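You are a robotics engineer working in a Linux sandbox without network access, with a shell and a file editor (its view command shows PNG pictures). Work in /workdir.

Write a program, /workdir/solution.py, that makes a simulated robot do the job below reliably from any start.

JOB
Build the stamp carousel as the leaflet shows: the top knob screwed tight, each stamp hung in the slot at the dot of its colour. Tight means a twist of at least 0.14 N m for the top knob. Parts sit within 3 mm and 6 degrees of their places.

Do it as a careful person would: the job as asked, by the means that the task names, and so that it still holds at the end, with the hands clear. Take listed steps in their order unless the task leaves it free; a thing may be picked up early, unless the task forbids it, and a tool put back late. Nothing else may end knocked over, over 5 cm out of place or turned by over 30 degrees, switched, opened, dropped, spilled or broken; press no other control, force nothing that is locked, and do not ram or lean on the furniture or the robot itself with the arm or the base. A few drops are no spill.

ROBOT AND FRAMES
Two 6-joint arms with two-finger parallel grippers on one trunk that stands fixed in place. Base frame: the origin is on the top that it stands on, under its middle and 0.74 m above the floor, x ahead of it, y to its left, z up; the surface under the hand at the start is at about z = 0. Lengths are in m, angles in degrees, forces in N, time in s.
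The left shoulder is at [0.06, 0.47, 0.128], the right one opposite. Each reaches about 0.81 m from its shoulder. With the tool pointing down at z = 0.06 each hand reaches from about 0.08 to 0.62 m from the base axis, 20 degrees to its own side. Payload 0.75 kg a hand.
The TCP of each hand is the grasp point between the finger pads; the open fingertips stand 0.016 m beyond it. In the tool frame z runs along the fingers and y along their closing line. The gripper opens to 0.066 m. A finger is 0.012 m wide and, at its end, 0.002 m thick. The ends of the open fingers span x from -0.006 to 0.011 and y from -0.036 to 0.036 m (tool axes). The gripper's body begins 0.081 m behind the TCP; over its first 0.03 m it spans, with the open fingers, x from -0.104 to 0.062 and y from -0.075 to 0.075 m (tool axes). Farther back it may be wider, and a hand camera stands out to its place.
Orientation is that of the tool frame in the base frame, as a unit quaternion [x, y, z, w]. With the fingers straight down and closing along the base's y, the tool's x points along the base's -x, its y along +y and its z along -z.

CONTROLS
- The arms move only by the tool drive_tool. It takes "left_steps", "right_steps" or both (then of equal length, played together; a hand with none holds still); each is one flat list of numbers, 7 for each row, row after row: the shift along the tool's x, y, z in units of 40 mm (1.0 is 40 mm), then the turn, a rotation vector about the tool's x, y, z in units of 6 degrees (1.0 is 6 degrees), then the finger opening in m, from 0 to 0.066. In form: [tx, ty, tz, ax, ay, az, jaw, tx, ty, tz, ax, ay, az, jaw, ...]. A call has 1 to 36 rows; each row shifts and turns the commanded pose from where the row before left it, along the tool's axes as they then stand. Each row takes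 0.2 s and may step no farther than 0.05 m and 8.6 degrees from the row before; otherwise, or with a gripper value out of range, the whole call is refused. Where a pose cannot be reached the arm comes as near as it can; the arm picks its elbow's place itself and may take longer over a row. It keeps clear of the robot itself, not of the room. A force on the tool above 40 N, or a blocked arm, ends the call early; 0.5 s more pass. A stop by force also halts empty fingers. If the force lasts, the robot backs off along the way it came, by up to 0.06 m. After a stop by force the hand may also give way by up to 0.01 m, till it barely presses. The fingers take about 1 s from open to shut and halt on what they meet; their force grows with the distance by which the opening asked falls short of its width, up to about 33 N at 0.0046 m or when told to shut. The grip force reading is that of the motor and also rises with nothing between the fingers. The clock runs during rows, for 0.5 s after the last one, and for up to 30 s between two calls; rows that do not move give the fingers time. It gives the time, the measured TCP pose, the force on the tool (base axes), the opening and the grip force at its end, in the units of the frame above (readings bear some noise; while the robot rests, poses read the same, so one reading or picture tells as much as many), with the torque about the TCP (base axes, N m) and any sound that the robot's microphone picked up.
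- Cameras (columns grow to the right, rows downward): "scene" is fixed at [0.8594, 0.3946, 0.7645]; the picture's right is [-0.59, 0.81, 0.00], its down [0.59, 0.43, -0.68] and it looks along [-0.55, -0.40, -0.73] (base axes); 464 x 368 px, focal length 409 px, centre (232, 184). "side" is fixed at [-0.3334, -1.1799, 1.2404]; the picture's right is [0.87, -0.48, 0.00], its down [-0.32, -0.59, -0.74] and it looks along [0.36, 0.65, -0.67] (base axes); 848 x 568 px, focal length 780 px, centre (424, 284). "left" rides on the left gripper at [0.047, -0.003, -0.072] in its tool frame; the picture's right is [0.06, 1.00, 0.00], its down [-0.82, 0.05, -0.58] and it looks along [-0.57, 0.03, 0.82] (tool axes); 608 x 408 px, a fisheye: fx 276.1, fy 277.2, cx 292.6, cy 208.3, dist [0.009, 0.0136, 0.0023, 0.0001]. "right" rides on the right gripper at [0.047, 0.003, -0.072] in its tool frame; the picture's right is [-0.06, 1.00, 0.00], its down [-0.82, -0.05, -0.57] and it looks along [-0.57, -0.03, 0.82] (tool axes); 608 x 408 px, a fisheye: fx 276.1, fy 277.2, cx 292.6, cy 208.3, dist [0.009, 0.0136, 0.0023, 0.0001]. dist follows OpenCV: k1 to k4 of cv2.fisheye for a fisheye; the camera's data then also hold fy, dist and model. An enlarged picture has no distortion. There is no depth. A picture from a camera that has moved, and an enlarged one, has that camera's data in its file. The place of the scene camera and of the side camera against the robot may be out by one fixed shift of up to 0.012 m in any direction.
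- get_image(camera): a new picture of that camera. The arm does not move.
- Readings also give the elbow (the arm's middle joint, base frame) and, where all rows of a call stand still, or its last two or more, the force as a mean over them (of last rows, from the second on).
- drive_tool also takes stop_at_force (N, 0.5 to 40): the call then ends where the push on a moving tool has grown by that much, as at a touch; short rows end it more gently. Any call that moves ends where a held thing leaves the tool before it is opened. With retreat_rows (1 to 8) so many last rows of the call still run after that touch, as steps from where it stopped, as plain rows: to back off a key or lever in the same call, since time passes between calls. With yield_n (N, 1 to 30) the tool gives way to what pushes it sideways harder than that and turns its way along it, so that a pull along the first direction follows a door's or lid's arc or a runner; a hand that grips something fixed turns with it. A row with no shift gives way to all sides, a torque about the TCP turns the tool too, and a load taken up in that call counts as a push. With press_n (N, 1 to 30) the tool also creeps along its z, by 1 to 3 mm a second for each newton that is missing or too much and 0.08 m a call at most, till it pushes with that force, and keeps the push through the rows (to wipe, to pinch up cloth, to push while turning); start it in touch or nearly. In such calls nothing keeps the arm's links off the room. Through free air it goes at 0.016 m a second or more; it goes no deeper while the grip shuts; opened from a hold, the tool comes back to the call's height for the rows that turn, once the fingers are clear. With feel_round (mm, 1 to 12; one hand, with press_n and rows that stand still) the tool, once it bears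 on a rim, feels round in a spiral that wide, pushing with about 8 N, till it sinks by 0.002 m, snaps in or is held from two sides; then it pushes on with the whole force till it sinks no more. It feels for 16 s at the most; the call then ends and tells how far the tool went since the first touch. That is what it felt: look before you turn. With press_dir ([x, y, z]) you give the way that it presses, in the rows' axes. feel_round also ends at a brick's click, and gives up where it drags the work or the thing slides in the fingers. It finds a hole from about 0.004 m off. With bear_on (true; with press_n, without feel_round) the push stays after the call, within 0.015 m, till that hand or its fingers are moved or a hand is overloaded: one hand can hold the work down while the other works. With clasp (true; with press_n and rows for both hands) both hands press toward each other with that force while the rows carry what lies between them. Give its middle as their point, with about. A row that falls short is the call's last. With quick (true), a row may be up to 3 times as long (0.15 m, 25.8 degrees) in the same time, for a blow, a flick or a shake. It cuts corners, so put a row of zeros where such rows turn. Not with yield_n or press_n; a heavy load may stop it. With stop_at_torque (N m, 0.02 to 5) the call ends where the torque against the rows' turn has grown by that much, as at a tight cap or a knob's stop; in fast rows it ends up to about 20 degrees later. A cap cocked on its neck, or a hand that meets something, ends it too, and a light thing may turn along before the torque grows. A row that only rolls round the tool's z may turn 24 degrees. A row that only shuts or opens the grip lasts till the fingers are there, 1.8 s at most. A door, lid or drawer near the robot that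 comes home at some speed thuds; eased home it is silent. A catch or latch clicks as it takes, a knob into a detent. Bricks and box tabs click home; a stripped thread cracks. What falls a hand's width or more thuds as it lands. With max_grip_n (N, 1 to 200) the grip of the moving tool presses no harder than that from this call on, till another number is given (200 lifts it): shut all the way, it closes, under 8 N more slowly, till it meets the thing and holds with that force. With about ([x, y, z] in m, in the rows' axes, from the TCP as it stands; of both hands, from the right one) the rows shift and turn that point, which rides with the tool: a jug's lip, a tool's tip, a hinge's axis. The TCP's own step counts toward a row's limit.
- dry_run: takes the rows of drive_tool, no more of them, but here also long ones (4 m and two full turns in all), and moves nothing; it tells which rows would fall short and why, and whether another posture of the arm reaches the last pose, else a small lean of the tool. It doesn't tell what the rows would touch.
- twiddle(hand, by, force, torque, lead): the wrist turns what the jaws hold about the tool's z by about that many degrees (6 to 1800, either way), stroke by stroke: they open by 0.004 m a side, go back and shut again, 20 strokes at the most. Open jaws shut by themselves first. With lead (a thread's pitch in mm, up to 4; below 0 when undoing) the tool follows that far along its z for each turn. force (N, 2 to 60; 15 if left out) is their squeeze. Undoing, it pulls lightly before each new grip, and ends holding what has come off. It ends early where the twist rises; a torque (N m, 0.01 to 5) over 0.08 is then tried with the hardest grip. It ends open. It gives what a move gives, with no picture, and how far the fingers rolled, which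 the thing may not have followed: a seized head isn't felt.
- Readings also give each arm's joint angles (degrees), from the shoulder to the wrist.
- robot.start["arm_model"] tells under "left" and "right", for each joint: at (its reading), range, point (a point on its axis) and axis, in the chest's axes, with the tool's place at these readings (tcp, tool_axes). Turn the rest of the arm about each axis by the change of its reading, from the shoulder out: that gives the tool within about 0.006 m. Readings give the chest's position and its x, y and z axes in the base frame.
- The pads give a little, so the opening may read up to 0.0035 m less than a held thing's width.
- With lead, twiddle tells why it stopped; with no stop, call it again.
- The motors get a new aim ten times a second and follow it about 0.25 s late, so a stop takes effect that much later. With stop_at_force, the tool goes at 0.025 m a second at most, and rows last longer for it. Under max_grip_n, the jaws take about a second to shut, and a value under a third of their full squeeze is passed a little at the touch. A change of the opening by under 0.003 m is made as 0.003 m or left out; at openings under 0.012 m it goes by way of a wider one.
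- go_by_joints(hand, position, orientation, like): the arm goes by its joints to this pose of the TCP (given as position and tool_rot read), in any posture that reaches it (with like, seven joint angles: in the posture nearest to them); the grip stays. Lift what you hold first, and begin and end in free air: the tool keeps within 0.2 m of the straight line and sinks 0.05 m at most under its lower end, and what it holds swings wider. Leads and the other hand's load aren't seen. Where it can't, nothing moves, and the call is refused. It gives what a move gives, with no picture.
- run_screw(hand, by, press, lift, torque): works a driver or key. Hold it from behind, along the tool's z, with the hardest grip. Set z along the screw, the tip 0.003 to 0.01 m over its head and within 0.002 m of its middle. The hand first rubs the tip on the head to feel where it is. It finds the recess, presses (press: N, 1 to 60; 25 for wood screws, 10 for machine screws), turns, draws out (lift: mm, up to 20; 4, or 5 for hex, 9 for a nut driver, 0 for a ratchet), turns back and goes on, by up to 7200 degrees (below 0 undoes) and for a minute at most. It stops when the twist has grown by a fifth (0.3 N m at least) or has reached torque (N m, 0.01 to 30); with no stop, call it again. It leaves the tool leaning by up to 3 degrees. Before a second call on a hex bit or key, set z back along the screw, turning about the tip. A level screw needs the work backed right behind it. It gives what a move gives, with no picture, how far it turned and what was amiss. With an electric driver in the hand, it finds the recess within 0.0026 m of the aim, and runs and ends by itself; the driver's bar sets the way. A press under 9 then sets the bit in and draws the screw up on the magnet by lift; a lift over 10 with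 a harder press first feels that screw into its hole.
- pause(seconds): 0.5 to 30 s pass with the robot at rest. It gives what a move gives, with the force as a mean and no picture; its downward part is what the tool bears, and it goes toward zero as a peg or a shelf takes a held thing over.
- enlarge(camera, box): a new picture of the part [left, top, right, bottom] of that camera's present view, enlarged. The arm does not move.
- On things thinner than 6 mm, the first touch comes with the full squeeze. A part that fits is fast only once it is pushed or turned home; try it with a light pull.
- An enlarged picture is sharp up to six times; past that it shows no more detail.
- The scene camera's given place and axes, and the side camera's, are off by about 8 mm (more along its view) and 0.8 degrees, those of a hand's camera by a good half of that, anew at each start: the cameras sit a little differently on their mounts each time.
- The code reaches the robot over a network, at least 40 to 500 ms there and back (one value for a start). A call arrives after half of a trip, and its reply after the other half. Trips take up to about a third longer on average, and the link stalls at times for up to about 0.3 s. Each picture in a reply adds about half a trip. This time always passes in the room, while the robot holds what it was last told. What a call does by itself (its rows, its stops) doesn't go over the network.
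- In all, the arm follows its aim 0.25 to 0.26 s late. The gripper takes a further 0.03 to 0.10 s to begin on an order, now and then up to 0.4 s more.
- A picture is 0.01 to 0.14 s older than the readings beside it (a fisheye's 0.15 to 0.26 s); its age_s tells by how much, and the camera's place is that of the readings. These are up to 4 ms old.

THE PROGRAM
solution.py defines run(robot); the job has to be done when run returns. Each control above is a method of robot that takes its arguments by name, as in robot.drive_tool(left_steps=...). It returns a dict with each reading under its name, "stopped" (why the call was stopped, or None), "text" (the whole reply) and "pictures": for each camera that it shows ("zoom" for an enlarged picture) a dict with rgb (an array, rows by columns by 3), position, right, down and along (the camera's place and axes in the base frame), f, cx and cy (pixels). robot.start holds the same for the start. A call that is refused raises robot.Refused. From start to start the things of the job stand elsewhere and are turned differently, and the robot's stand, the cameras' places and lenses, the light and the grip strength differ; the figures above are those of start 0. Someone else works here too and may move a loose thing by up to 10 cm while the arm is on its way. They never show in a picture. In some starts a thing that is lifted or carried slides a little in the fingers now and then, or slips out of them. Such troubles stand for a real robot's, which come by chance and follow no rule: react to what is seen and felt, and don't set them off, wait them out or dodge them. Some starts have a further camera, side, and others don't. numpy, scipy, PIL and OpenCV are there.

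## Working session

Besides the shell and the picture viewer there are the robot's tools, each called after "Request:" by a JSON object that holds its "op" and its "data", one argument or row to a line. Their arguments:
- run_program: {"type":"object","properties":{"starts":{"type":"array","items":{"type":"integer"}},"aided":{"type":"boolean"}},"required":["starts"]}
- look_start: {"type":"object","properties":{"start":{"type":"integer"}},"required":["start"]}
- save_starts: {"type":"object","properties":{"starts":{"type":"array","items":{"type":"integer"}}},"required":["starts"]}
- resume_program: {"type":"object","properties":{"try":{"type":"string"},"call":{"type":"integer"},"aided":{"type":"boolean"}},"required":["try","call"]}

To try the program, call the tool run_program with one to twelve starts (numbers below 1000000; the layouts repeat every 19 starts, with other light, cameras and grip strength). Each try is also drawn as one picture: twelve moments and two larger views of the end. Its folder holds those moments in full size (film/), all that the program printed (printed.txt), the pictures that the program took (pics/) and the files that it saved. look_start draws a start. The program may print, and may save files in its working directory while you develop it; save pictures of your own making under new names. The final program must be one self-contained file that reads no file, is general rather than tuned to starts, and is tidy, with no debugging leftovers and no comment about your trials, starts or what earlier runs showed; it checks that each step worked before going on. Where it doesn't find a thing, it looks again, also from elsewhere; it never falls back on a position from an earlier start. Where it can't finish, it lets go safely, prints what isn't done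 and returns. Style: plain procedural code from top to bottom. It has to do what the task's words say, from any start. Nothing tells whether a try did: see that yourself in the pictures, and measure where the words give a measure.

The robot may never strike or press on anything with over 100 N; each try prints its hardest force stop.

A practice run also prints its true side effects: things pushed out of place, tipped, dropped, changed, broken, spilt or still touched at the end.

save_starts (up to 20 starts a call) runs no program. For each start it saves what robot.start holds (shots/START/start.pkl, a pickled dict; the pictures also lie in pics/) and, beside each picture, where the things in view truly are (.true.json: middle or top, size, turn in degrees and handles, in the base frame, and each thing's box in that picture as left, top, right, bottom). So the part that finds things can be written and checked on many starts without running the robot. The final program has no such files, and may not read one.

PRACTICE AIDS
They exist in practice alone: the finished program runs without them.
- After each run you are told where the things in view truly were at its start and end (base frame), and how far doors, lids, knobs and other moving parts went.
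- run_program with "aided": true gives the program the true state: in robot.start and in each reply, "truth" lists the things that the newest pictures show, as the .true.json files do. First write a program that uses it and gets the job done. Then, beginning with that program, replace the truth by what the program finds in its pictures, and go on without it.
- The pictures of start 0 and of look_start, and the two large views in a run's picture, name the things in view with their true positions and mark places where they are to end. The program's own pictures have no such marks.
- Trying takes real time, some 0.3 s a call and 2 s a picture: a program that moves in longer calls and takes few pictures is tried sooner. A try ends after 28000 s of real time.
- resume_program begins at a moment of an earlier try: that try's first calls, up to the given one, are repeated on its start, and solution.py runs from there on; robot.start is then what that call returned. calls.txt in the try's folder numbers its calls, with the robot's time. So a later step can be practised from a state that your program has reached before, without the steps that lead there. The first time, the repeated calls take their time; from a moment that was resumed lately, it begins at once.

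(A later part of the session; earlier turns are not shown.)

```bash
cd /workdir && cat src/d_vision.py src/e_find.py
```

```text
# ---------------------------------------------------------------- pictures

def project(view, points, camera=None):
    """Pixel positions of points."""
    local = apply(inverse(view['camera'] if camera is None else camera), points)
    if view['bend'] is None:
        flat = local[..., :2] / np.maximum(local[..., 2:], 1e-3)
    else:
        off_axis = np.hypot(local[..., :1], local[..., 1:2]) + 1e-12
        angle = np.arctan2(off_axis, local[..., 2:])
        flat = local[..., :2] / off_axis * angle * np.polyval(view['bend'], angle * angle)
    return flat * view['focal'] + view['centre']


def sample(image, pixels):
    """Interpolated values; zero outside the picture."""
    spots = np.clip(pixels, -9999, 9999).astype(np.float32).reshape(-1, pixels.shape[-2], 2)
    if spots.size == 0:
        return np.zeros(pixels.shape[:-1] + image.shape[2:], np.float32)
    return cv2.remap(image, spots, None, cv2.INTER_LINEAR).reshape(pixels.shape[:-1] + image.shape[2:])


def clear_of_fingers(view):
    """One where the picture shows the room, zero where it shows the fingers or ends."""
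    mask = np.zeros(view['rgb'].shape[:2], np.uint8)
    mask[3:-3, 3:-3] = 1
    outer, inner, back, back_up, outer_up = FINGER_CORNERS
    corners = np.array([outer + [0.001, 0.001, 0.001], inner + [0.001, -0.001, 0.001], back + [-0.001, -0.001, 0.001],
                        back_up - EY * MM, (-0.025, 0.005, -0.05), (-0.02, 0.008, -0.085), (0.02, 0.05, -0.085),
                        (0.018, 0.033, -0.055), (0.017, 0.02, -0.03), outer_up + EX * MM]) + EY * view['width'] / 2
    border = joined([line(a, b, 0.004) for a, b in zip(corners, np.roll(corners, -1, 0))])[0]
    for side in (1, -1):
        pixels = project(view, border * [1, side, 1], ARMS[view['hand']]['mount'])
        cv2.fillPoly(mask, [np.clip(pixels, -9999, 9999).round().astype(np.int32)], 0)
    return cv2.erode(mask, np.ones((5, 5), np.uint8)).astype(np.float32)


def without(view, names):
    """The view with these things blanked out as well."""
    clear = view['clear'].copy()
    for name in names:
        for radius, bottom, top in HULLS[kind(name)]:
            rims = np.vstack([ring(radius + MM, height, 32)[0] for height in (bottom - MM, top + MM)])
            pixels = np.clip(project(view, apply(frame_of(name), rims)), -9999, 9999)
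            cv2.fillConvexPoly(clear, cv2.convexHull(pixels.round().astype(np.int32)), 0)
    return dict(view, clear=clear)


def place_camera(view):
    view['camera'] = true_tool(view['hand'], view['q']) @ ARMS[view['hand']]['mount']
    view['clear'] = clear_of_fingers(view)


def lens_of(picture):
    return dict(size=np.array(picture['rgb'].shape[1::-1]), focal=np.array([picture['f'], picture.get('fy', picture['f'])]),
                centre=np.array([picture['cx'], picture['cy']]) - 0.5,
                bend=np.r_[picture['dist'][::-1], 1.0] if picture.get('model') == 'fisheye' else None)


def make_view(hand, picture):
    arm = ARMS[hand]
    q = ideal_joints(hand, given_camera(picture) @ inverse(arm['given_mount']))
    rgb = picture['rgb'].astype(np.float32)
    if q is not None and np.abs(q - arm['q']).max() < DEG:
        arm['q'] = q
    view = dict(hand=hand, q=arm['q'], width=arm['width'], rgb=rgb,
                lab=cv2.cvtColor(rgb / 255, cv2.COLOR_RGB2Lab) * np.float32([1, 1.5, 1.5]), **lens_of(picture))
    view['grain'] = grain(view['lab'], 1.0 if view['bend'] is not None else 1.6, 0.8)
    place_camera(view)
    return view


def look(robot, hand):
    return make_view(hand, robot.get_image(camera=hand)['pictures'][hand])


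def look_closely(robot, hand, point, radius):
    """An enlarged picture of what lies within the radius of a point."""
    lens, camera = ARMS[hand]['lens'], tool_now(hand) @ ARMS[hand]['mount']
    half = np.clip(lens['focal'][0] * radius / np.linalg.norm(point - camera[:3, 3]), 45, 150)
    centre = np.clip(project(lens, point, camera), half, lens['size'] - half)
    box = np.round(np.r_[centre - half, centre + half]).astype(int).tolist()
    return make_view(hand, robot.enlarge(camera=hand, box=box)['pictures']['zoom'])


def grain(lab, blur, faint):
    """Edge directions as doubled angles (cosine, sine), of length near one on any clear edge."""
    smooth = cv2.GaussianBlur(lab, (0, 0), blur)
    gx, gy = cv2.Sobel(smooth, -1, 1, 0) / 8, cv2.Sobel(smooth, -1, 0, 1) / 8
    xx, yy, xy = (gx * gx).sum(2), (gy * gy).sum(2), (gx * gy).sum(2)
    return np.dstack([xx - yy, 2 * xy]) / (xx + yy + faint ** 2)[..., None]


def doubled(directions):
    x, y = directions[..., 0], directions[..., 1]
    return np.stack([x * x - y * y, 2 * x * y], -1)


def learn_table_colour(hand, views):
    spots = np.array([(x, y, 0) for x in np.arange(0.08, 0.22, 0.01) for y in np.arange(-0.12, 0.12, 0.01)])
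    colours = []
    for view in views:
        pixels = project(view, spots)
        colours.append(sample(view['rgb'], pixels)[sample(view['clear'], pixels) > 0.9])
    ARMS[hand]['table colour'] = np.median(np.concatenate(colours), axis=0)


def tints(view, pixels):
    """Logarithms of the colours, taken against the table's."""
    return np.log(sample(view['rgb'], pixels) / ARMS[view['hand']]['table colour'] + np.float32(0.05))


def paint_miss(name, tint):
    """Squared distance of tints from a paint; shade and gloss count less than hue."""
    colour, shade = PAINTS[name]
    paint = np.log(np.array(colour) + 0.05)
    hue = unit(paint - paint.mean())
    strength = hue @ paint
    scales = np.array([np.full(3, 1 / 3) / shade, hue / (0.05 + 0.22 * strength),
                       np.cross(hue, unit(np.ones(3))) / (0.05 + 0.04 * strength)])
    return (((tint - paint) @ scales.T) ** 2).sum(-1)


def paint_match(name, tint):
    return 1 / (1 + (paint_miss(name, tint) / 9) ** 2)


# ---------------------------------------------------------------- fitting shapes to edges

def shown_edges(view, name, frame):
    """The visible edge points of a thing: (own frame, pixels, normals in the picture, share in view)."""
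    eye = apply(inverse(frame), view['camera'][:3, 3])
    if name == 'fingers':
        points, tangents = finger_edges(view['width'])
    else:
        points, tangents = outline(name, eye, max(0.7 * MM, 2 * np.linalg.norm(eye) / view['focal'][0]))
    pixels = project(view, apply(frame, points))
    along = unit(project(view, apply(frame, points + 1e-4 * tangents)) - pixels)
    seen = sample(np.ones_like(view['clear']) if name == 'fingers' else view['clear'], pixels) > 0.9
    return points[seen], pixels[seen], along[seen, ::-1] * [1, -1], seen.mean()


def match_edges(view, name, frame, reach):
    """For each visible edge point, the picture's best edge within reach (m) across it."""
    points, pixels, normals, _ = shown_edges(view, name, frame)
    if len(points) < 8:
        return None
    placed = apply(frame, points)
    rate = np.column_stack([((project(view, placed + 1e-5 * e) - pixels) * normals).sum(1) / 1e-5 for e in np.eye(3)])
    scale = np.linalg.norm(rate, axis=1)
    span = max(1.5, reach * np.median(scale))
    offsets = np.arange(-int(span) - 3, int(span) + 4.0)
    across = pixels[:, None] + normals[:, None] * offsets[:, None]
    along = normals[:, None, ::-1] * [1, -1]
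    colours = sum(sample(view['lab'], across + k * along) for k in (-1, 0, 1)) / 3
    slope = np.linalg.norm(colours[:, 2:] - colours[:, :-2], axis=2) / 2
    left, middle, right = slope[:, :-2], slope[:, 1:-1], slope[:, 2:]
    peak = (middle >= left) & (middle > right)
    if name != 'fingers':
        peak &= sample(view['clear'], across[:, 2:-2]) > 0.5
    merit = peak * np.sqrt(middle) * np.exp(-0.5 * (offsets[2:-2] / span) ** 2)
    best = np.arange(len(points)), merit.argmax(1)
    found = offsets[2:-2][best[1]] + (0.5 * (left - right) / np.minimum(left - 2 * middle + right, -1e-6))[best]
    return dict(view=view, name=name, points=points, pixels=pixels + normals * found[:, None], normals=normals,
                weight=np.minimum(middle[best] / 2.5, 1) * peak[best], gap=found / scale, scale=scale,
                slope=np.hstack([rate, np.cross(placed - frame[:3, 3], rate)]) / scale[:, None],
                blur=np.maximum(0.25 * span, 0.5) / scale)


def fit(name, guess, views, shift, tilt, reaches):
    """Fits a thing to the edges in the views. The guess may be off by shift (mm) and tilt (degrees) per axis."""
    spread = np.r_[np.broadcast_to(shift, 3) * MM, np.broadcast_to(tilt, 3) * DEG]
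    frame = guess
    for reach in reaches:
        matches = [m for m in (match_edges(view, name, frame, reach * MM) for view in views) if m]
        if not matches:
            return guess
        slope, gap, weight, blur = (np.concatenate([m[key] for m in matches])
                                    for key in ('slope', 'gap', 'weight', 'blur'))
        step, back = np.zeros(6), difference(frame, guess)
        for _ in range(5):
            trust = 0.1 * weight / (blur ** 2 + (gap - slope @ step) ** 2)
            step = np.linalg.solve(slope.T @ (slope * trust[:, None]) + np.diag(spread ** -2),
                                   slope.T @ (trust * gap) + back / spread ** 2)
        frame = nudge(frame, step)
    return frame


def edge_support(view, name, frame):
    """How well the picture's edges follow the thing's (0 to 1), and the share of it in view."""
    _, pixels, normals, share = shown_edges(view, name, frame)
    if len(pixels) < 8:
        return 0.0, 0.0
    return float((sample(view['grain'], pixels) * doubled(normals)).sum(1).mean()), share


def quality(name, frame, views):
    """How well the views show this thing in this pose, by edges and paint (0 to 1)."""
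    total = weights = 0.0
    for view in views:
        support, share = edge_support(view, name, frame)
        if name in PAINTS and share > 0:
            pixels = project(view, apply(frame, patch(name)))
            seen = sample(view['clear'], pixels) > 0.9
            support *= 0.2 + 0.8 * np.percentile(paint_match(name, tints(view, pixels[seen])), 60) if seen.any() else 0.6
        total, weights = total + support * share, weights + share
    return total / max(weights, 0.4)


def evidence(name, frame, views):
    """How much edge this pose explains. Unlike quality, it favours the pose that accounts for more detail."""
    total = 0.0
    for view in views:
        _, pixels, normals, _ = shown_edges(view, name, frame)
        total += ((sample(view['grain'], pixels) * doubled(normals)).sum(1) - 0.2).sum()
    return total


def calibrate_mount(hand, views):
    """Finds where the camera sits on the hand from where it shows the fingers."""
    arm = ARMS[hand]
    views = [dict(view, camera=arm['given_mount']) for view in views]
    starts = [pose(np.array([x, y, z]) * MM) for x in (-6, 0, 6) for y in (-5, 0, 5) for z in (-8, 0, 8)]
    fits = [fit('fingers', start, views, 5, 0.3, (4, 3, 2, 1, 0.5)) for start in starts]
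    fingers = max(fits, key=lambda frame: sum(edge_support(view, 'fingers', frame)[0] for view in views))
    arm['mount'] = inverse(fit('fingers', fingers, views, 5, 0.3, (0.5, 0.5))) @ arm['given_mount']


# ---------------------------------------------------------------- finding things

CELL, LAYER = 0.002, 0.006
TABLE_AREA = np.array([(0.04, -0.62), (0.72, 0.62)])
SEARCH_ORDER = ('leaflet', *BOARDS, 'foot', 'plate', 'dish', 'knob', 'collar', 'blue', 'green', 'purple', 'red', 'yellow',
                'orange', 'white', 'bearing', 'brown', 'column')


def plan_of(views, area):
    """A map of the area that is filled in, layer by layer, from the views."""
    x, y = (np.arange(low, high, CELL) for low, high in np.transpose(area))
    return dict(views=views, cells=np.dstack(np.meshgrid(x, y)), layers={}, paints={})


def layer_of(plan, index):
    """Edge directions and tints at one height. Only what is at this height agrees between the views."""
    if index not in plan['layers']:
        rows, columns = plan['cells'].shape[:2]
        sparse = cv2.resize(plan['cells'], (columns // 4, rows // 4), interpolation=cv2.INTER_LINEAR)
        points = np.dstack([sparse, np.full(sparse.shape[:2], index * LAYER)])
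        total, weights = 0, 0.02
        for view in plan['views']:
            sight = view['camera'][:3, 3] - points
            steepness = (unit(sight)[..., 2] ** 2 * 0.3 / np.linalg.norm(sight, axis=2)) ** 2
            spots = cv2.resize(np.dstack([project(view, points), steepness]).astype(np.float32), (columns, rows))
            weight = (sample(view['clear'], spots[..., :2]) * spots[..., 2])[..., None]
            total = total + weight * np.dstack([grain(sample(view['lab'], spots[..., :2]), 0.7, 1.2),
                                                tints(view, spots[..., :2])])
            weights = weights + weight
        plan['layers'][index] = cv2.GaussianBlur(total / weights, (0, 0), 0.8)
    return plan['layers'][index]


def stances(name):
    """The ways in which a thing can rest, as poses over the origin."""
    def spun(frame, step, end, start=0):
        return [turn(EZ * angle * DEG) @ frame for angle in np.arange(start, end, step)]

    if name == 'leaflet':
        return spun(pose(), 2, 31, -30)
    if name in BOARDS:
        return spun(pose(), 3, 46, -45)
    if name == 'foot':
        return [pose()]
    rest = pose(EZ * BOARD_TOP / 2)
    if name == 'plate':
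        return spun(rest, 5, 45)
    radius, height = SECTIONS[kind(name)].max(0)
    result = [rest]
    if name in ('knob', 'dish'):
        result.append(rest @ pose(EZ * height) @ turn(EX * np.pi))
    if name not in ('bearing', 'dish'):
        slope = 4 * DEG if name in STAMPS else 0
        lying = pose(EZ * (radius + 2 * MM)) @ turn(EY * (np.pi / 2 + slope)) @ pose(-EZ * height / 2)
        result += spun(lying, 12, 180 if name in ('column', 'collar') else 360)
    return result


def gathered(image, points, values):
    """For each cell, the sum over the points around it of the image times the point's value."""
    cells = np.round(points[:, :2] / CELL).astype(int)
    half = np.abs(cells).max()
    kernel = np.zeros((2 * half + 1, 2 * half + 1), np.float32)
    np.add.at(kernel, (cells[:, 1] + half, cells[:, 0] + half), values)
    return cv2.filter2D(image.astype(np.float32), -1, kernel, borderType=cv2.BORDER_CONSTANT)


def likeness(plan, name, stance):
    """For each cell, how well the map matches the thing resting there."""
    points, tangents = outline(name, apply(inverse(stance), np.array([0.01, 0.0, 1.0])), CELL / 2)
    points, tangents = apply(stance, points), tangents @ stance[:3, :3].T
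    flat = np.abs(tangents[:, 2]) < 0.5
    points, values = points[flat], doubled(unit(np.cross(tangents[flat], EZ))) / flat.sum()
    layers = np.round(points[:, 2] / LAYER).astype(int)
    score = sum(gathered(layer_of(plan, index)[..., c], points[layers == index], values[layers == index, c])
                for index in np.unique(layers) for c in (0, 1))
    if name in PAINTS:
        points = apply(stance, patch(name))
        index = round(points[:, 2].mean() / LAYER)
        if (name, index) not in plan['paints']:
            plan['paints'][name, index] = paint_match(name, layer_of(plan, index)[..., 2:])
        score *= 0.2 + 0.8 * gathered(plan['paints'][name, index], points, 1 / len(points))
    return score


def candidates(plan, name, count):
    """The most likely poses of a thing, the best first."""
    ways = stances(name)
    scores = np.array([likeness(plan, name, stance) for stance in ways])
    best, result = scores.max(0), []
    for _ in range(count):
        row, column = np.unravel_index(best.argmax(), best.shape)
        result.append(pose((*plan['cells'][row, column], 0)) @ ways[scores[:, row, column].argmax()])
        cv2.circle(best, (int(column), int(row)), 7, -1, -1)
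    return result


def best_views(views, name, frame):
    """The few views that show most of the thing, and from nearest."""
    merits = [shown_edges(view, name, frame)[3] / np.linalg.norm(view['camera'][:3, 3] - frame[:3, 3]) ** 3
              for view in views]
    return [views[i] for i in np.argsort(merits)[::-1][:5] if merits[i] > 0.25 * max(merits)]


def off_board(point):
    """How far a point lies outside the nearest board's border, seen from above; negative on a board."""
    gaps = [outside(*(np.abs(apply(inverse(WORLD[name]), point)[:2]) - BOARDS[name])) for name in BOARDS if name in WORLD]
    return min(gaps, default=1.0)


def resting(name, frame, support):
    """The nearest pose in which a thing rests on a level support."""
    radius, height = SECTIONS[kind(name)].max(0)
    centre, axis = middle(name, frame), frame[:3, 2]
    if abs(axis[2]) >= 0.5:
        rise, level_axis = height / 2, EZ * np.sign(axis[2])
    elif name in STAMPS:
        rise, level_axis = 0.0135, unit(unit(axis * [1, 1, 0]) - 0.07 * EZ)
    else:
        rise, level_axis = radius, unit(axis * [1, 1, 0])
    return pose((*centre[:2], support + rise)) @ turn(np.cross(axis, level_axis)) @ pose(rotation=frame[:3, :3]) \
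        @ pose(-EZ * height / 2)


def variants(name, frame):
    """Poses to start a fit from, each with the spreads of its place and its tilt."""
    radius, height = SECTIONS[kind(name)].max(0)
    lying, gap = abs(frame[2, 2]) < 0.5, off_board(middle(name, frame))
    frames = [frame]
    if name in ('dish', 'knob') and not lying:
        frames.append(frame @ pose(EZ * height) @ turn(EX * np.pi))
    if gap < -6 * MM or gap > 4 * MM + max(radius, lying * height / 2):
        return [(resting(name, resting(name, f, 0), BOARD_TOP * (gap < 0)), (20, 20, 1.5), (0.7, 0.7, 10)) for f in frames]
    if name in ('bearing', 'dish', 'knob') and not lying:
        centre = pose(middle(name, frame))
        frames += [centre @ turn(lean) @ inverse(centre) @ resting(name, f, BOARD_TOP / 2)
                   for f in frames for lean in [np.zeros(3), *ring(20 * DEG, 0, 5)[0]]]
    return [(f, (20, 20, 4), 10) for f in frames]


def hole_darkness(frame, views):
    """How much darker the mouth of a bore at the frame's origin looks than the face around it."""
    shades = [tints(view, project(view, apply(frame, np.vstack([ring(1.5 * MM, 0, 8)[0], ring(6.7 * MM, 0, 8)[0]]))))
              for view in views]
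    return np.median([np.median(shade[8:]) - np.median(shade[:8]) for shade in shades])


def refine(name, guess, views, reach):
    """The best fit of a resting thing that is within about reach (mm) of the guess, and its quality."""
    reaches = [r for r in (8, 5, 3, 2, 1.2, 0.7) if r <= reach]
    if name not in STACK + STAMPS:
        frame = fit(name, guess, views, (20, 20, 0.5), (0.2, 0.2, 5), reaches)
        return quality(name, frame, views), frame
    frames = [fit(name, start, views, shift, tilt, reaches) for start, shift, tilt in variants(name, guess)]
    if name == 'knob' and abs(guess[2, 2]) >= 0.5:
        boss_up = max((f for f in frames if f[2, 2] < 0), key=lambda f: evidence(name, f, views), default=guess)
        flipped = hole_darkness(boss_up, views) > 0.25
        frames = [f for f in frames if (f[2, 2] < 0) == flipped] or frames
    frame = max(frames, key=lambda frame: evidence(name, frame, views))
    return quality(name, frame, views), frame


def find(plan, name):
    """The pose of a thing in the mapped area, or None. Places that other things fill are passed over."""
    others = [other for other in WORLD if other != name and other not in BOARDS]
    guesses = [guess for guess in candidates(plan, name, 12)
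               if name not in STACK + STAMPS or distances(middle(name, guess)[None], others).min() > 2 * MM]
    fits = [refine(name, guess, best_views(plan['views'], name, guess), 8)
            for guess in guesses[:3 if name in PAINTS else 6]]
    merit, frame = max(fits, key=lambda pair: pair[0], default=(0, None))
    return frame if merit > 0.3 else None


def find_all(views, names):
    """Enters these things in WORLD, the most striking first, and returns those that were not found."""
    plan = plan_of(views, TABLE_AREA)
    for name in names:
        WORLD.pop(name, None)
    for name in sorted(names, key=SEARCH_ORDER.index):
        frame = find(plan, name)
        if frame is not None:
            WORLD[name] = frame
    return [name for name in names if name not in WORLD]
```

```bash
cd /workdir && cat src/f_calib.py src/g_room.py src/h_survey.py src/i_carousel.py
```

```text
# ---------------------------------------------------------------- calibrating the arms

ARM_SPREAD = np.r_[np.array([0.5, 0.5, 0.5, 2, 2, 2]) * DEG, np.array([5, 3, 2]) * MM, np.array([0.5, 0.5, 0.2]) * DEG,
                   np.full(3, 0.1) * MM, np.full(3, 0.2) * DEG]
FINGERTIPS = pose((0.004, 0, 0.008))


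def sighting(view, name, frame):
    """A thing's pose as one camera sees it, with a matrix that scales an error of it by how surely it is seen."""
    match = match_edges(view, name, frame, 1.5 * MM)
    trust = 0.1 * match['weight'] / (match['blur'] ** 2 + match['gap'] ** 2)
    spread = np.linalg.inv(match['slope'].T @ (match['slope'] * trust[:, None]) + np.eye(6))
    spread += np.diag(np.r_[np.full(3, 0.2 * MM), np.full(3, 0.1 * DEG)] ** 2)
    return dict(view=view, name=name, seen=inverse(view['camera']) @ frame,
                scale=np.linalg.inv(np.linalg.cholesky(spread)))


def adjust(sightings, landmarks):
    """Fits the errors of both arms to the sightings. A sighting that disagrees with the rest counts little.

    landmarks holds a pose and its spread for each name. Returns the sightings that agree."""
    hands, names = list(ARMS), list(landmarks)
    views = {id(s['view']): s['view'] for s in sightings}
    spread = np.concatenate([ARM_SPREAD] * len(hands) + [landmarks[name][1] for name in names])

    def unpack(x):
        arms, things = np.split(x * spread, [len(ARM_SPREAD) * len(hands)])
        arms = dict(zip(hands, arms.reshape(len(hands), -1)))
        mounts = {hand: nudge(FINGERTIPS, arms[hand][12:]) @ inverse(FINGERTIPS) @ ARMS[hand]['mount'] for hand in hands}
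        return arms, mounts, {name: nudge(landmarks[name][0], step) for name, step in zip(names, things.reshape(-1, 6))}

    def misses(x):
        arms, mounts, frames = unpack(x)
        cameras = {key: true_tool(view['hand'], view['q'], arms[view['hand']]) @ mounts[view['hand']]
                   for key, view in views.items()}
        return np.array([s['scale'] @ difference(frames[s['name']], cameras[id(s['view'])] @ s['seen'])
                         for s in sightings])

    x = np.zeros(len(spread))
    for k, hand in enumerate(hands):
        x[k * len(ARM_SPREAD):][:12] = ARMS[hand]['errors'] / ARM_SPREAD[:12]
    for tolerance in (100, 30, 10, 5, 3, 3):
        miss = misses(x)
        slope = np.stack([(misses(x + 1e-4 * e) - miss).ravel() / 1e-4 for e in np.eye(len(x))], 1)
        step = np.zeros(len(x))
        for _ in range(10):
            left = ((miss + (slope @ step).reshape(-1, 6)) ** 2).sum(1)
            trust = np.repeat(1 / (1 + left / tolerance ** 2), 6)
            step = -np.linalg.solve(slope.T @ (slope * trust[:, None]) + np.eye(len(x)),
                                    slope.T @ (trust * miss.ravel()) + x)
        x += step
    agreeing = [s for s, miss in zip(sightings, misses(x)) if np.linalg.norm(miss) < 8]
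    arms, mounts, _ = unpack(x)
    for hand in hands:
        ARMS[hand].update(errors=arms[hand][:12], mount=mounts[hand])
    return agreeing


def level(frame, height):
    """The upright pose at this height that is nearest to the frame."""
    return pose((*frame[:2, 3], height)) @ turn(EZ * np.arctan2(frame[1, 0], frame[0, 0]))


def calibrate_roughly(views):
    """Calibrates on the large things, which each picture shows well enough by itself."""
    found = {name: [] for name in ('foot', 'plate', *BOARDS)}
    for view in views:
        plan = plan_of([view], TABLE_AREA)
        for name in found:
            for guess in candidates(plan, name, 2):
                frame = fit(name, guess, [view], 20, (4, 4, 10), (12, 8, 6, 4, 3, 2, 2))
                support, share = edge_support(view, name, frame)
                if support > 0.72 and share > 0.5:
                    found[name].append((view, frame))
                    break
    sightings, landmarks = [], {}
    for name, seen in found.items():
        if seen:
            places = np.array([frame[:2, 3] for _, frame in seen])
            near = np.linalg.norm(places[:, None] - places, axis=2) < 0.06
            chief = near.sum(1).argmax()
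            home = level(seen[chief][1], BOARD_TOP if name == 'plate' else 0)
            height = 3 if name == 'plate' else 0.3
            landmarks[name] = home, np.r_[np.array([50, 50, height]) * MM, np.array([0.1, 0.1, 20]) * DEG]
            for (view, frame), keep in zip(seen, near[chief]):
                if keep:
                    slots = np.round(difference(frame, home)[5] / (45 * DEG)) if name == 'plate' else 0
                    sightings.append(sighting(view, name, frame @ turn(EZ * slots * 45 * DEG)))
    agreeing = adjust(sightings, landmarks) if sightings else []
    for view in views:
        place_camera(view)
    return agreeing, landmarks


def calibrate_finely(views, large):
    """Adds every small thing in WORLD to the sightings of the large ones and calibrates again."""
    sightings, landmarks = large
    for name in STAMPS + ('bearing', 'collar', 'dish', 'knob'):
        if name in WORLD:
            frame = WORLD[name]
            _, shift, tilt = variants(name, frame)[0]
            landmarks[name] = frame, np.r_[np.array(shift) * MM, np.broadcast_to(tilt, 3) * DEG]
            for view in views:
                if np.linalg.norm(view['camera'][:3, 3] - frame[:3, 3]) < 0.55:
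                    seen = fit(name, frame, [view], 5, 2, (3, 2, 1.2))
                    support, share = edge_support(view, name, seen)
                    if support > 0.55 and share > 0.9:
                        sightings.append(sighting(view, name, seen))
    adjust(sightings, landmarks)
    for view in views:
        place_camera(view)


# ---------------------------------------------------------------- room to move

WORLD = {}  # The pose of each thing that is known and not in a hand.
LOOSE_THINGS_TOP = 0.09

# Cylinders (radius, bottom, top) in mm that enclose each thing.
HULLS = {name: np.array(parts) * MM for name, parts in {
    'foot': [(60, 0, 13), (40, 0, 16), (15, 0, 18), (4, 0, 167)], 'column': [(11, 0, 60)], 'bearing': [(16, 0, 10)],
    'plate': [(80, 0, 5), (13, 0, 24)], 'collar': [(10, 0, 20)], 'dish': [(27, 0, 16), (8, 0, 20)],
    'knob': [(9, 0, 6), (15, 6, 22)], 'stamp': [(15, 0, 16), (4.5, 0, 64), (12, 44, 64)]}.items()}


def frame_of(name):
    for hand, arm in ARMS.items():
        if arm['load'] == name:
            return tool_now(hand) @ arm['held']
    return WORLD[name]


def outside(*excesses):
    """Signed distance from a shape that is bounded in several directions at right angles."""
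    excesses = np.array(excesses)
    return np.linalg.norm(np.maximum(excesses, 0), axis=0) + np.minimum(excesses.max(0), 0)


def distances(points, names):
    """How far each point is from the nearest of these things."""
    result = np.ones(len(points))
    for name in names:
        x, y, z = apply(inverse(WORLD[name]), points).T
        if name in BOARDS:
            gaps = [outside(np.abs(x) - BOARDS[name][0], np.abs(y) - BOARDS[name][1], z - BOARD_TOP)]
        elif name == 'leaflet':
            before = (z * LEAFLET_LEAN - (x + LEAFLET_DEPTH / 2) * LEAFLET_HEIGHT) / np.hypot(LEAFLET_LEAN, LEAFLET_HEIGHT)
            gaps = [outside(np.max([before, z - LEAFLET_HEIGHT, x - LEAFLET_DEPTH / 2], axis=0),
                            np.abs(y) - LEAFLET_WIDTH / 2) - 6 * MM]
        else:
            gaps = [outside(np.hypot(x, y) - radius, np.maximum(bottom - z, z - top))
                    for radius, bottom, top in HULLS[kind(name)]]
        result = np.min([result] + gaps, axis=0)
    return result


def hand_spheres(width):
    """Middles (tool frame) and radii of spheres that cover the fingers, the gripper's body and its camera."""
    sections = np.array([(16, -1, 9, 0, 2), (-15, -13, 15, 3, 16), (-55, -23, 18, 9, 33), (-80, -25, 20, 9, 40)])
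    spheres = []
    for z in (16, 10, 3, -5, -15, -27, -40, -55, -70):
        x_low, x_high, y_in, y_out = (np.interp(-z, -sections[:, 0], column) for column in sections.T[1:])
        spheres += [(x, side * (y + width / 2 / MM), z, 0) for x in np.linspace(x_low, x_high, 3)
                    for y in (y_in, y_out) for side in (1, -1)]
    spheres += [(x, y, z, 10) for x in np.linspace(-94, 52, 9) for y in np.linspace(-65, 65, 8) for z in (-91, -115)
                if z == -91 or abs(y) > 60 or x < -90 or x > 50]
    spheres += [(47, 0, -76, 16), (0, 0, -150, 55), (0, 0, -200, 45)]
    return np.array(spheres) * MM


def load_spheres(name, held):
    points = np.vstack([ring(radius, height, 8 if radius < 0.03 else 24)[0] for radius, bottom, top in HULLS[kind(name)]
                        for height in np.linspace(bottom, top, 2 + int((top - bottom) / 0.025))])
    return np.column_stack([apply(held, points), np.zeros(len(points))])


def robot_distances(points):
    """Distances from the trunk and the arms' stands."""
    gaps = [np.hypot(points[:, 0], points[:, 1]) - 0.062]
    for hand in SIDE:
        away = np.linalg.norm(points[:, :2] - shoulder(hand)[:2], axis=1)
        gaps += [outside(away - 0.105, points[:, 2] - 0.025), outside(away - 0.075, points[:, 2] - 0.18)]
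    return np.min(gaps, axis=0)


def room(hand, q, spheres, names):
    """The least gap between the arm, at these readings, and the table, the robot and the named things."""
    tool = true_tool(hand, q)
    forearm = apply(links(hand, q)[1], np.outer([0.1, 0.17, 0.24], EX))
    points, radii = np.vstack([apply(tool, spheres[:, :3]), forearm]), np.r_[spheres[:, 3], np.full(3, 0.045)]
    near = [name for name in names if name == 'leaflet' or np.linalg.norm(WORLD[name][:2, 3] - tool[:2, 3]) < 0.3]
    return (np.min([distances(points, near), robot_distances(points), points[:, 2]], axis=0) - radii).min()


def carried_spheres(hand):
    arm = ARMS[hand]
    spheres = hand_spheres(max(arm['jaw'], arm['width']))
    return np.vstack([spheres, load_spheres(arm['load'], arm['held'])]) if arm['load'] else spheres


def raised(hand, tool, height):
    """The tool pose lifted to at least this height, drawn in toward the shoulder if need be."""
    inward = unit((shoulder(hand) - tool[:3, 3]) * [1, 1, 0])
    for drawn in (0, 0.03, 0.06, 0.1, 0.15, -0.05, -0.1) if height > tool[2, 3] else ():
        result = pose(EZ * (height - tool[2, 3]) + drawn * inward) @ tool
        if joints_for(hand, result) is not None:
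            return result
    return tool


def route(hand, goal):
    """Joint angles along a way to the goal that keeps clear of everything, or None."""
    start, spheres = tool_now(hand), carried_spheres(hand)
    if joints_for(hand, goal) is None:
        return None
    ends = [(tool[:3, 3], room(hand, q, spheres, WORLD))
            for tool, q in ((start, ARMS[hand]['q']), (goal, joints_for(hand, goal)))]

    def clear(q):
        here = true_tool(hand, q)[:3, 3]
        wanted = min(0.02, *(gap - 2 * MM + 0.1 * np.linalg.norm(here - end) for end, gap in ends))
        return room(hand, q, spheres, WORLD) >= wanted

    least = max(start[2, 3], goal[2, 3]) - 5 * MM
    if np.linalg.norm(goal[:2, 3] - start[:2, 3]) > 0.06 and ARMS[hand]['load'] != 'foot':
        least = max(least, LOOSE_THINGS_TOP + max(tool[2, 3] - apply(tool, spheres[:, :3])[:, 2].min()
                                                  for tool in (start, goal)))
    for height in np.arange(least, 0.37, 0.04):
        first, second = raised(hand, start, height), raised(hand, goal, height)
        legs = [[] if first is start else straight_path(hand, start, first),
                swing_path(hand, ARMS[hand]['q'] if first is start else joints_for(hand, first), joints_for(hand, second)),
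                [] if second is goal else straight_path(hand, second, goal)]
        if all(leg is not None for leg in legs):
            path = sum(legs, [])
            if all(clear(a + f * (b - a)) for a, b in zip(path, path[1:]) for f in (0.5, 1)):
                return path
    return None


def run_path(robot, hand, path, learn):
    if path is None:
        raise Trouble('there is no free way for the %s hand' % hand)
    if follow(robot, hand, path, learn)['stopped']:
        aim_is_lost(hand)
        raise Trouble('the %s hand met something on its way' % hand)


def travel(robot, hand, goal):
    run_path(robot, hand, route(hand, goal), True)


def slide(robot, hand, goal, stride=0.012, learn=True):
    """Moves slowly along a straight line and returns by how much the tool falls short."""
    run_path(robot, hand, straight_path(hand, tool_now(hand), goal, stride), learn)
    return difference(tool_now(hand), goal)


def settle(robot, hand, goal, tolerance):
    """Slides to the goal, and again until the tool is over it within the tolerance."""
    for _ in range(4):
        short = slide(robot, hand, goal)
        if np.linalg.norm(short[:2]) < tolerance and abs(short[2]) < 1.5 * MM:
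            break


def set_jaw(robot, hand, opening, **options):
    ARMS[hand]['jaw'] = opening
    return send(robot, hand, [ARMS[hand]['aim']] * 3, **options)


def strain(q):
    """A cost for postures near the ends of the joints' ranges or with a stretched arm."""
    return (np.maximum(0, np.r_[45 * DEG - q[2], q[2] - 150 * DEG, abs(q[3]) - 45 * DEG, 30 * DEG - q[4],
                                q[4] - 112 * DEG, abs(q[5]) - 120 * DEG] / (25 * DEG)) ** 2).sum() + 0.05 * abs(q[5])


# ---------------------------------------------------------------- looking round

# Tool x, y (toward the arm's own side), z, yaw and pitch for a look over one half of the table.
LOOKOUTS = ((0.17, 0.09, 0.31, -20, 0), (0.24, 0.17, 0.25, -55, 0), (0.31, 0.22, 0.31, -95, 0), (0.34, 0.33, 0.31, -90, 20),
            (0.36, 0.30, 0.31, -165, 20), (0.24, 0.34, 0.31, 0, 20), (0.32, 0.20, 0.31, 70, 15))


def lookout(hand, x, y, z, yaw, pitch):
    return pointing_down((x, y * SIDE[hand], z), yaw * SIDE[hand] * DEG, pitch * DEG)


def park(robot, hand):
    goal = lookout(hand, 0.27, 0.43, 0.31, -20, 0)
    if np.linalg.norm(difference(tool_now(hand), goal)[:3]) > 0.03:
        travel(robot, hand, goal)


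def raise_hands(robot):
    for hand in SIDE:
        set_up_arm(robot, hand)
        aim = ARMS[hand]['aim']
        inward = unit((shoulder(hand) - aim[:3, 3]) * [1, 1, 0])
        send(robot, hand, [pose(EZ * max(0, 0.3 - aim[2, 3]) + 0.1 * inward) @ aim])
        synchronise(robot, hand)
    for hand in SIDE:
        park(robot, hand)


def look_round(robot, hand, lookouts=LOOKOUTS):
    views = []
    for spot in lookouts:
        travel(robot, hand, lookout(hand, *spot))
        views.append(look(robot, hand))
    park(robot, hand)
    return views


def survey(robot):
    """Calibrates both arms and finds everything on the table."""
    views = []
    for hand in SIDE:
        own = look_round(robot, hand)
        calibrate_mount(hand, own)
        for view in own:
            place_camera(view)
        learn_table_colour(hand, own)
        views += own
    large = calibrate_roughly(views)
    missing = find_all(views, SEARCH_ORDER)
    calibrate_finely(views, large)
    for name in WORLD:
        WORLD[name] = refine(name, WORLD[name], best_views(views, name, WORLD[name]), 3)[1]
    if 'plate' in WORLD:
        read_dots(WORLD['plate'], best_views(views, 'plate', WORLD['plate']))
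    return missing


# ---------------------------------------------------------------- the carousel

SEATS = {'column': 0.02, 'bearing': 0.08, 'plate': 0.09, 'collar': 0.114, 'dish': 0.134, 'knob': 0.154}
HANG_RADIUS, HEAD_UNDERSIDE = 0.0618, 0.044
FITTED = []  # The parts that are on the carousel.
SLOTS = {}  # For each stamp, the number of its slot, counted from the plate's x.


def place_of(name):
    if name in STAMPS:
        return WORLD['plate'] @ turn(EZ * SLOTS[name] * 45 * DEG) @ pose((HANG_RADIUS, 0, PLATE_THICKNESS - HEAD_UNDERSIDE))
    place = pose((*WORLD['foot'][:2, 3], SEATS[name]))
    return place @ pose(rotation=WORLD[name][:3, :3]) if name == 'plate' and name in FITTED else place


def move_carousel(point):
    """Notes that the rod stands at this point, with everything that is on it."""
    WORLD['foot'] = pose((*point[:2], 0))
    for name in FITTED:
        WORLD[name] = place_of(name)


def dot_misses(plate, views):
    """For each stamp and slot, how far the dot's colour is from the stamp's; zero where no view shows the dot."""
    misses = np.zeros((len(STAMPS), 8))
    for slot, dot in enumerate(dot_middles()):
        shown = []
        for view in views:
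            pixels = project(view, apply(plate, ring(3.5 * MM, 0, 10)[0] + dot))
            shown += list(tints(view, pixels)[sample(view['clear'], pixels) > 0.9])
        if len(shown) > 5:
            misses[:, slot] = [np.log(1 + paint_miss(name, np.median(shown, axis=0))) for name in STAMPS]
    return misses


def read_dots(plate, views):
    misses = dot_misses(plate, views)
    if not misses.any(0).all():
        raise Trouble('not all dots of the plate can be seen')
    SLOTS.update(zip(STAMPS, linear_sum_assignment(misses)[1]))


def fit_plate(view):
    """The pose of the plate on the rod, however far it has turned, and the quality of the fit."""
    view = without(view, [name for name in FITTED[3:] + [ARMS[view['hand']]['load']] if name])
    fits = [fit('plate', WORLD['plate'] @ turn(EZ * angle * DEG), [view], (8, 8, 2), (0.7, 0.7, 10), (8, 5, 3, 2, 1.2, 0.7))
            for angle in (0, -15, 15)]
    plate = max(fits, key=lambda frame: edge_support(view, 'plate', frame)[0])
    misses = dot_misses(plate, [view])
    turned = np.argmin([sum(misses[k, (SLOTS[name] + step) % 8] for k, name in enumerate(STAMPS)) for step in range(8)])
    return edge_support(view, 'plate', plate)[0], plate @ turn(EZ * turned * 45 * DEG)


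def check_carousel(robot, hand):
    """Looks where the carousel stands, and returns the picture and the pose of the part that it went by."""
    view = look(robot, hand)
    if 'plate' in FITTED:
        merit, frame = fit_plate(view)
    else:
        masked = without(view, [name for name in FITTED + [ARMS[hand]['load']] if name])
        frame = fit('foot', WORLD['foot'], [masked], (10, 10, 1.5), 0.5, (8, 5, 3, 2, 1.2, 0.7))
        merit = edge_support(masked, 'foot', frame)[0]
    if merit < 0.45:
        raise Trouble('the carousel is not where it was')
    if 'plate' in FITTED:
        WORLD['plate'] = level(frame, SEATS['plate'])
    move_carousel(frame[:3, 3])
    return view, frame
```

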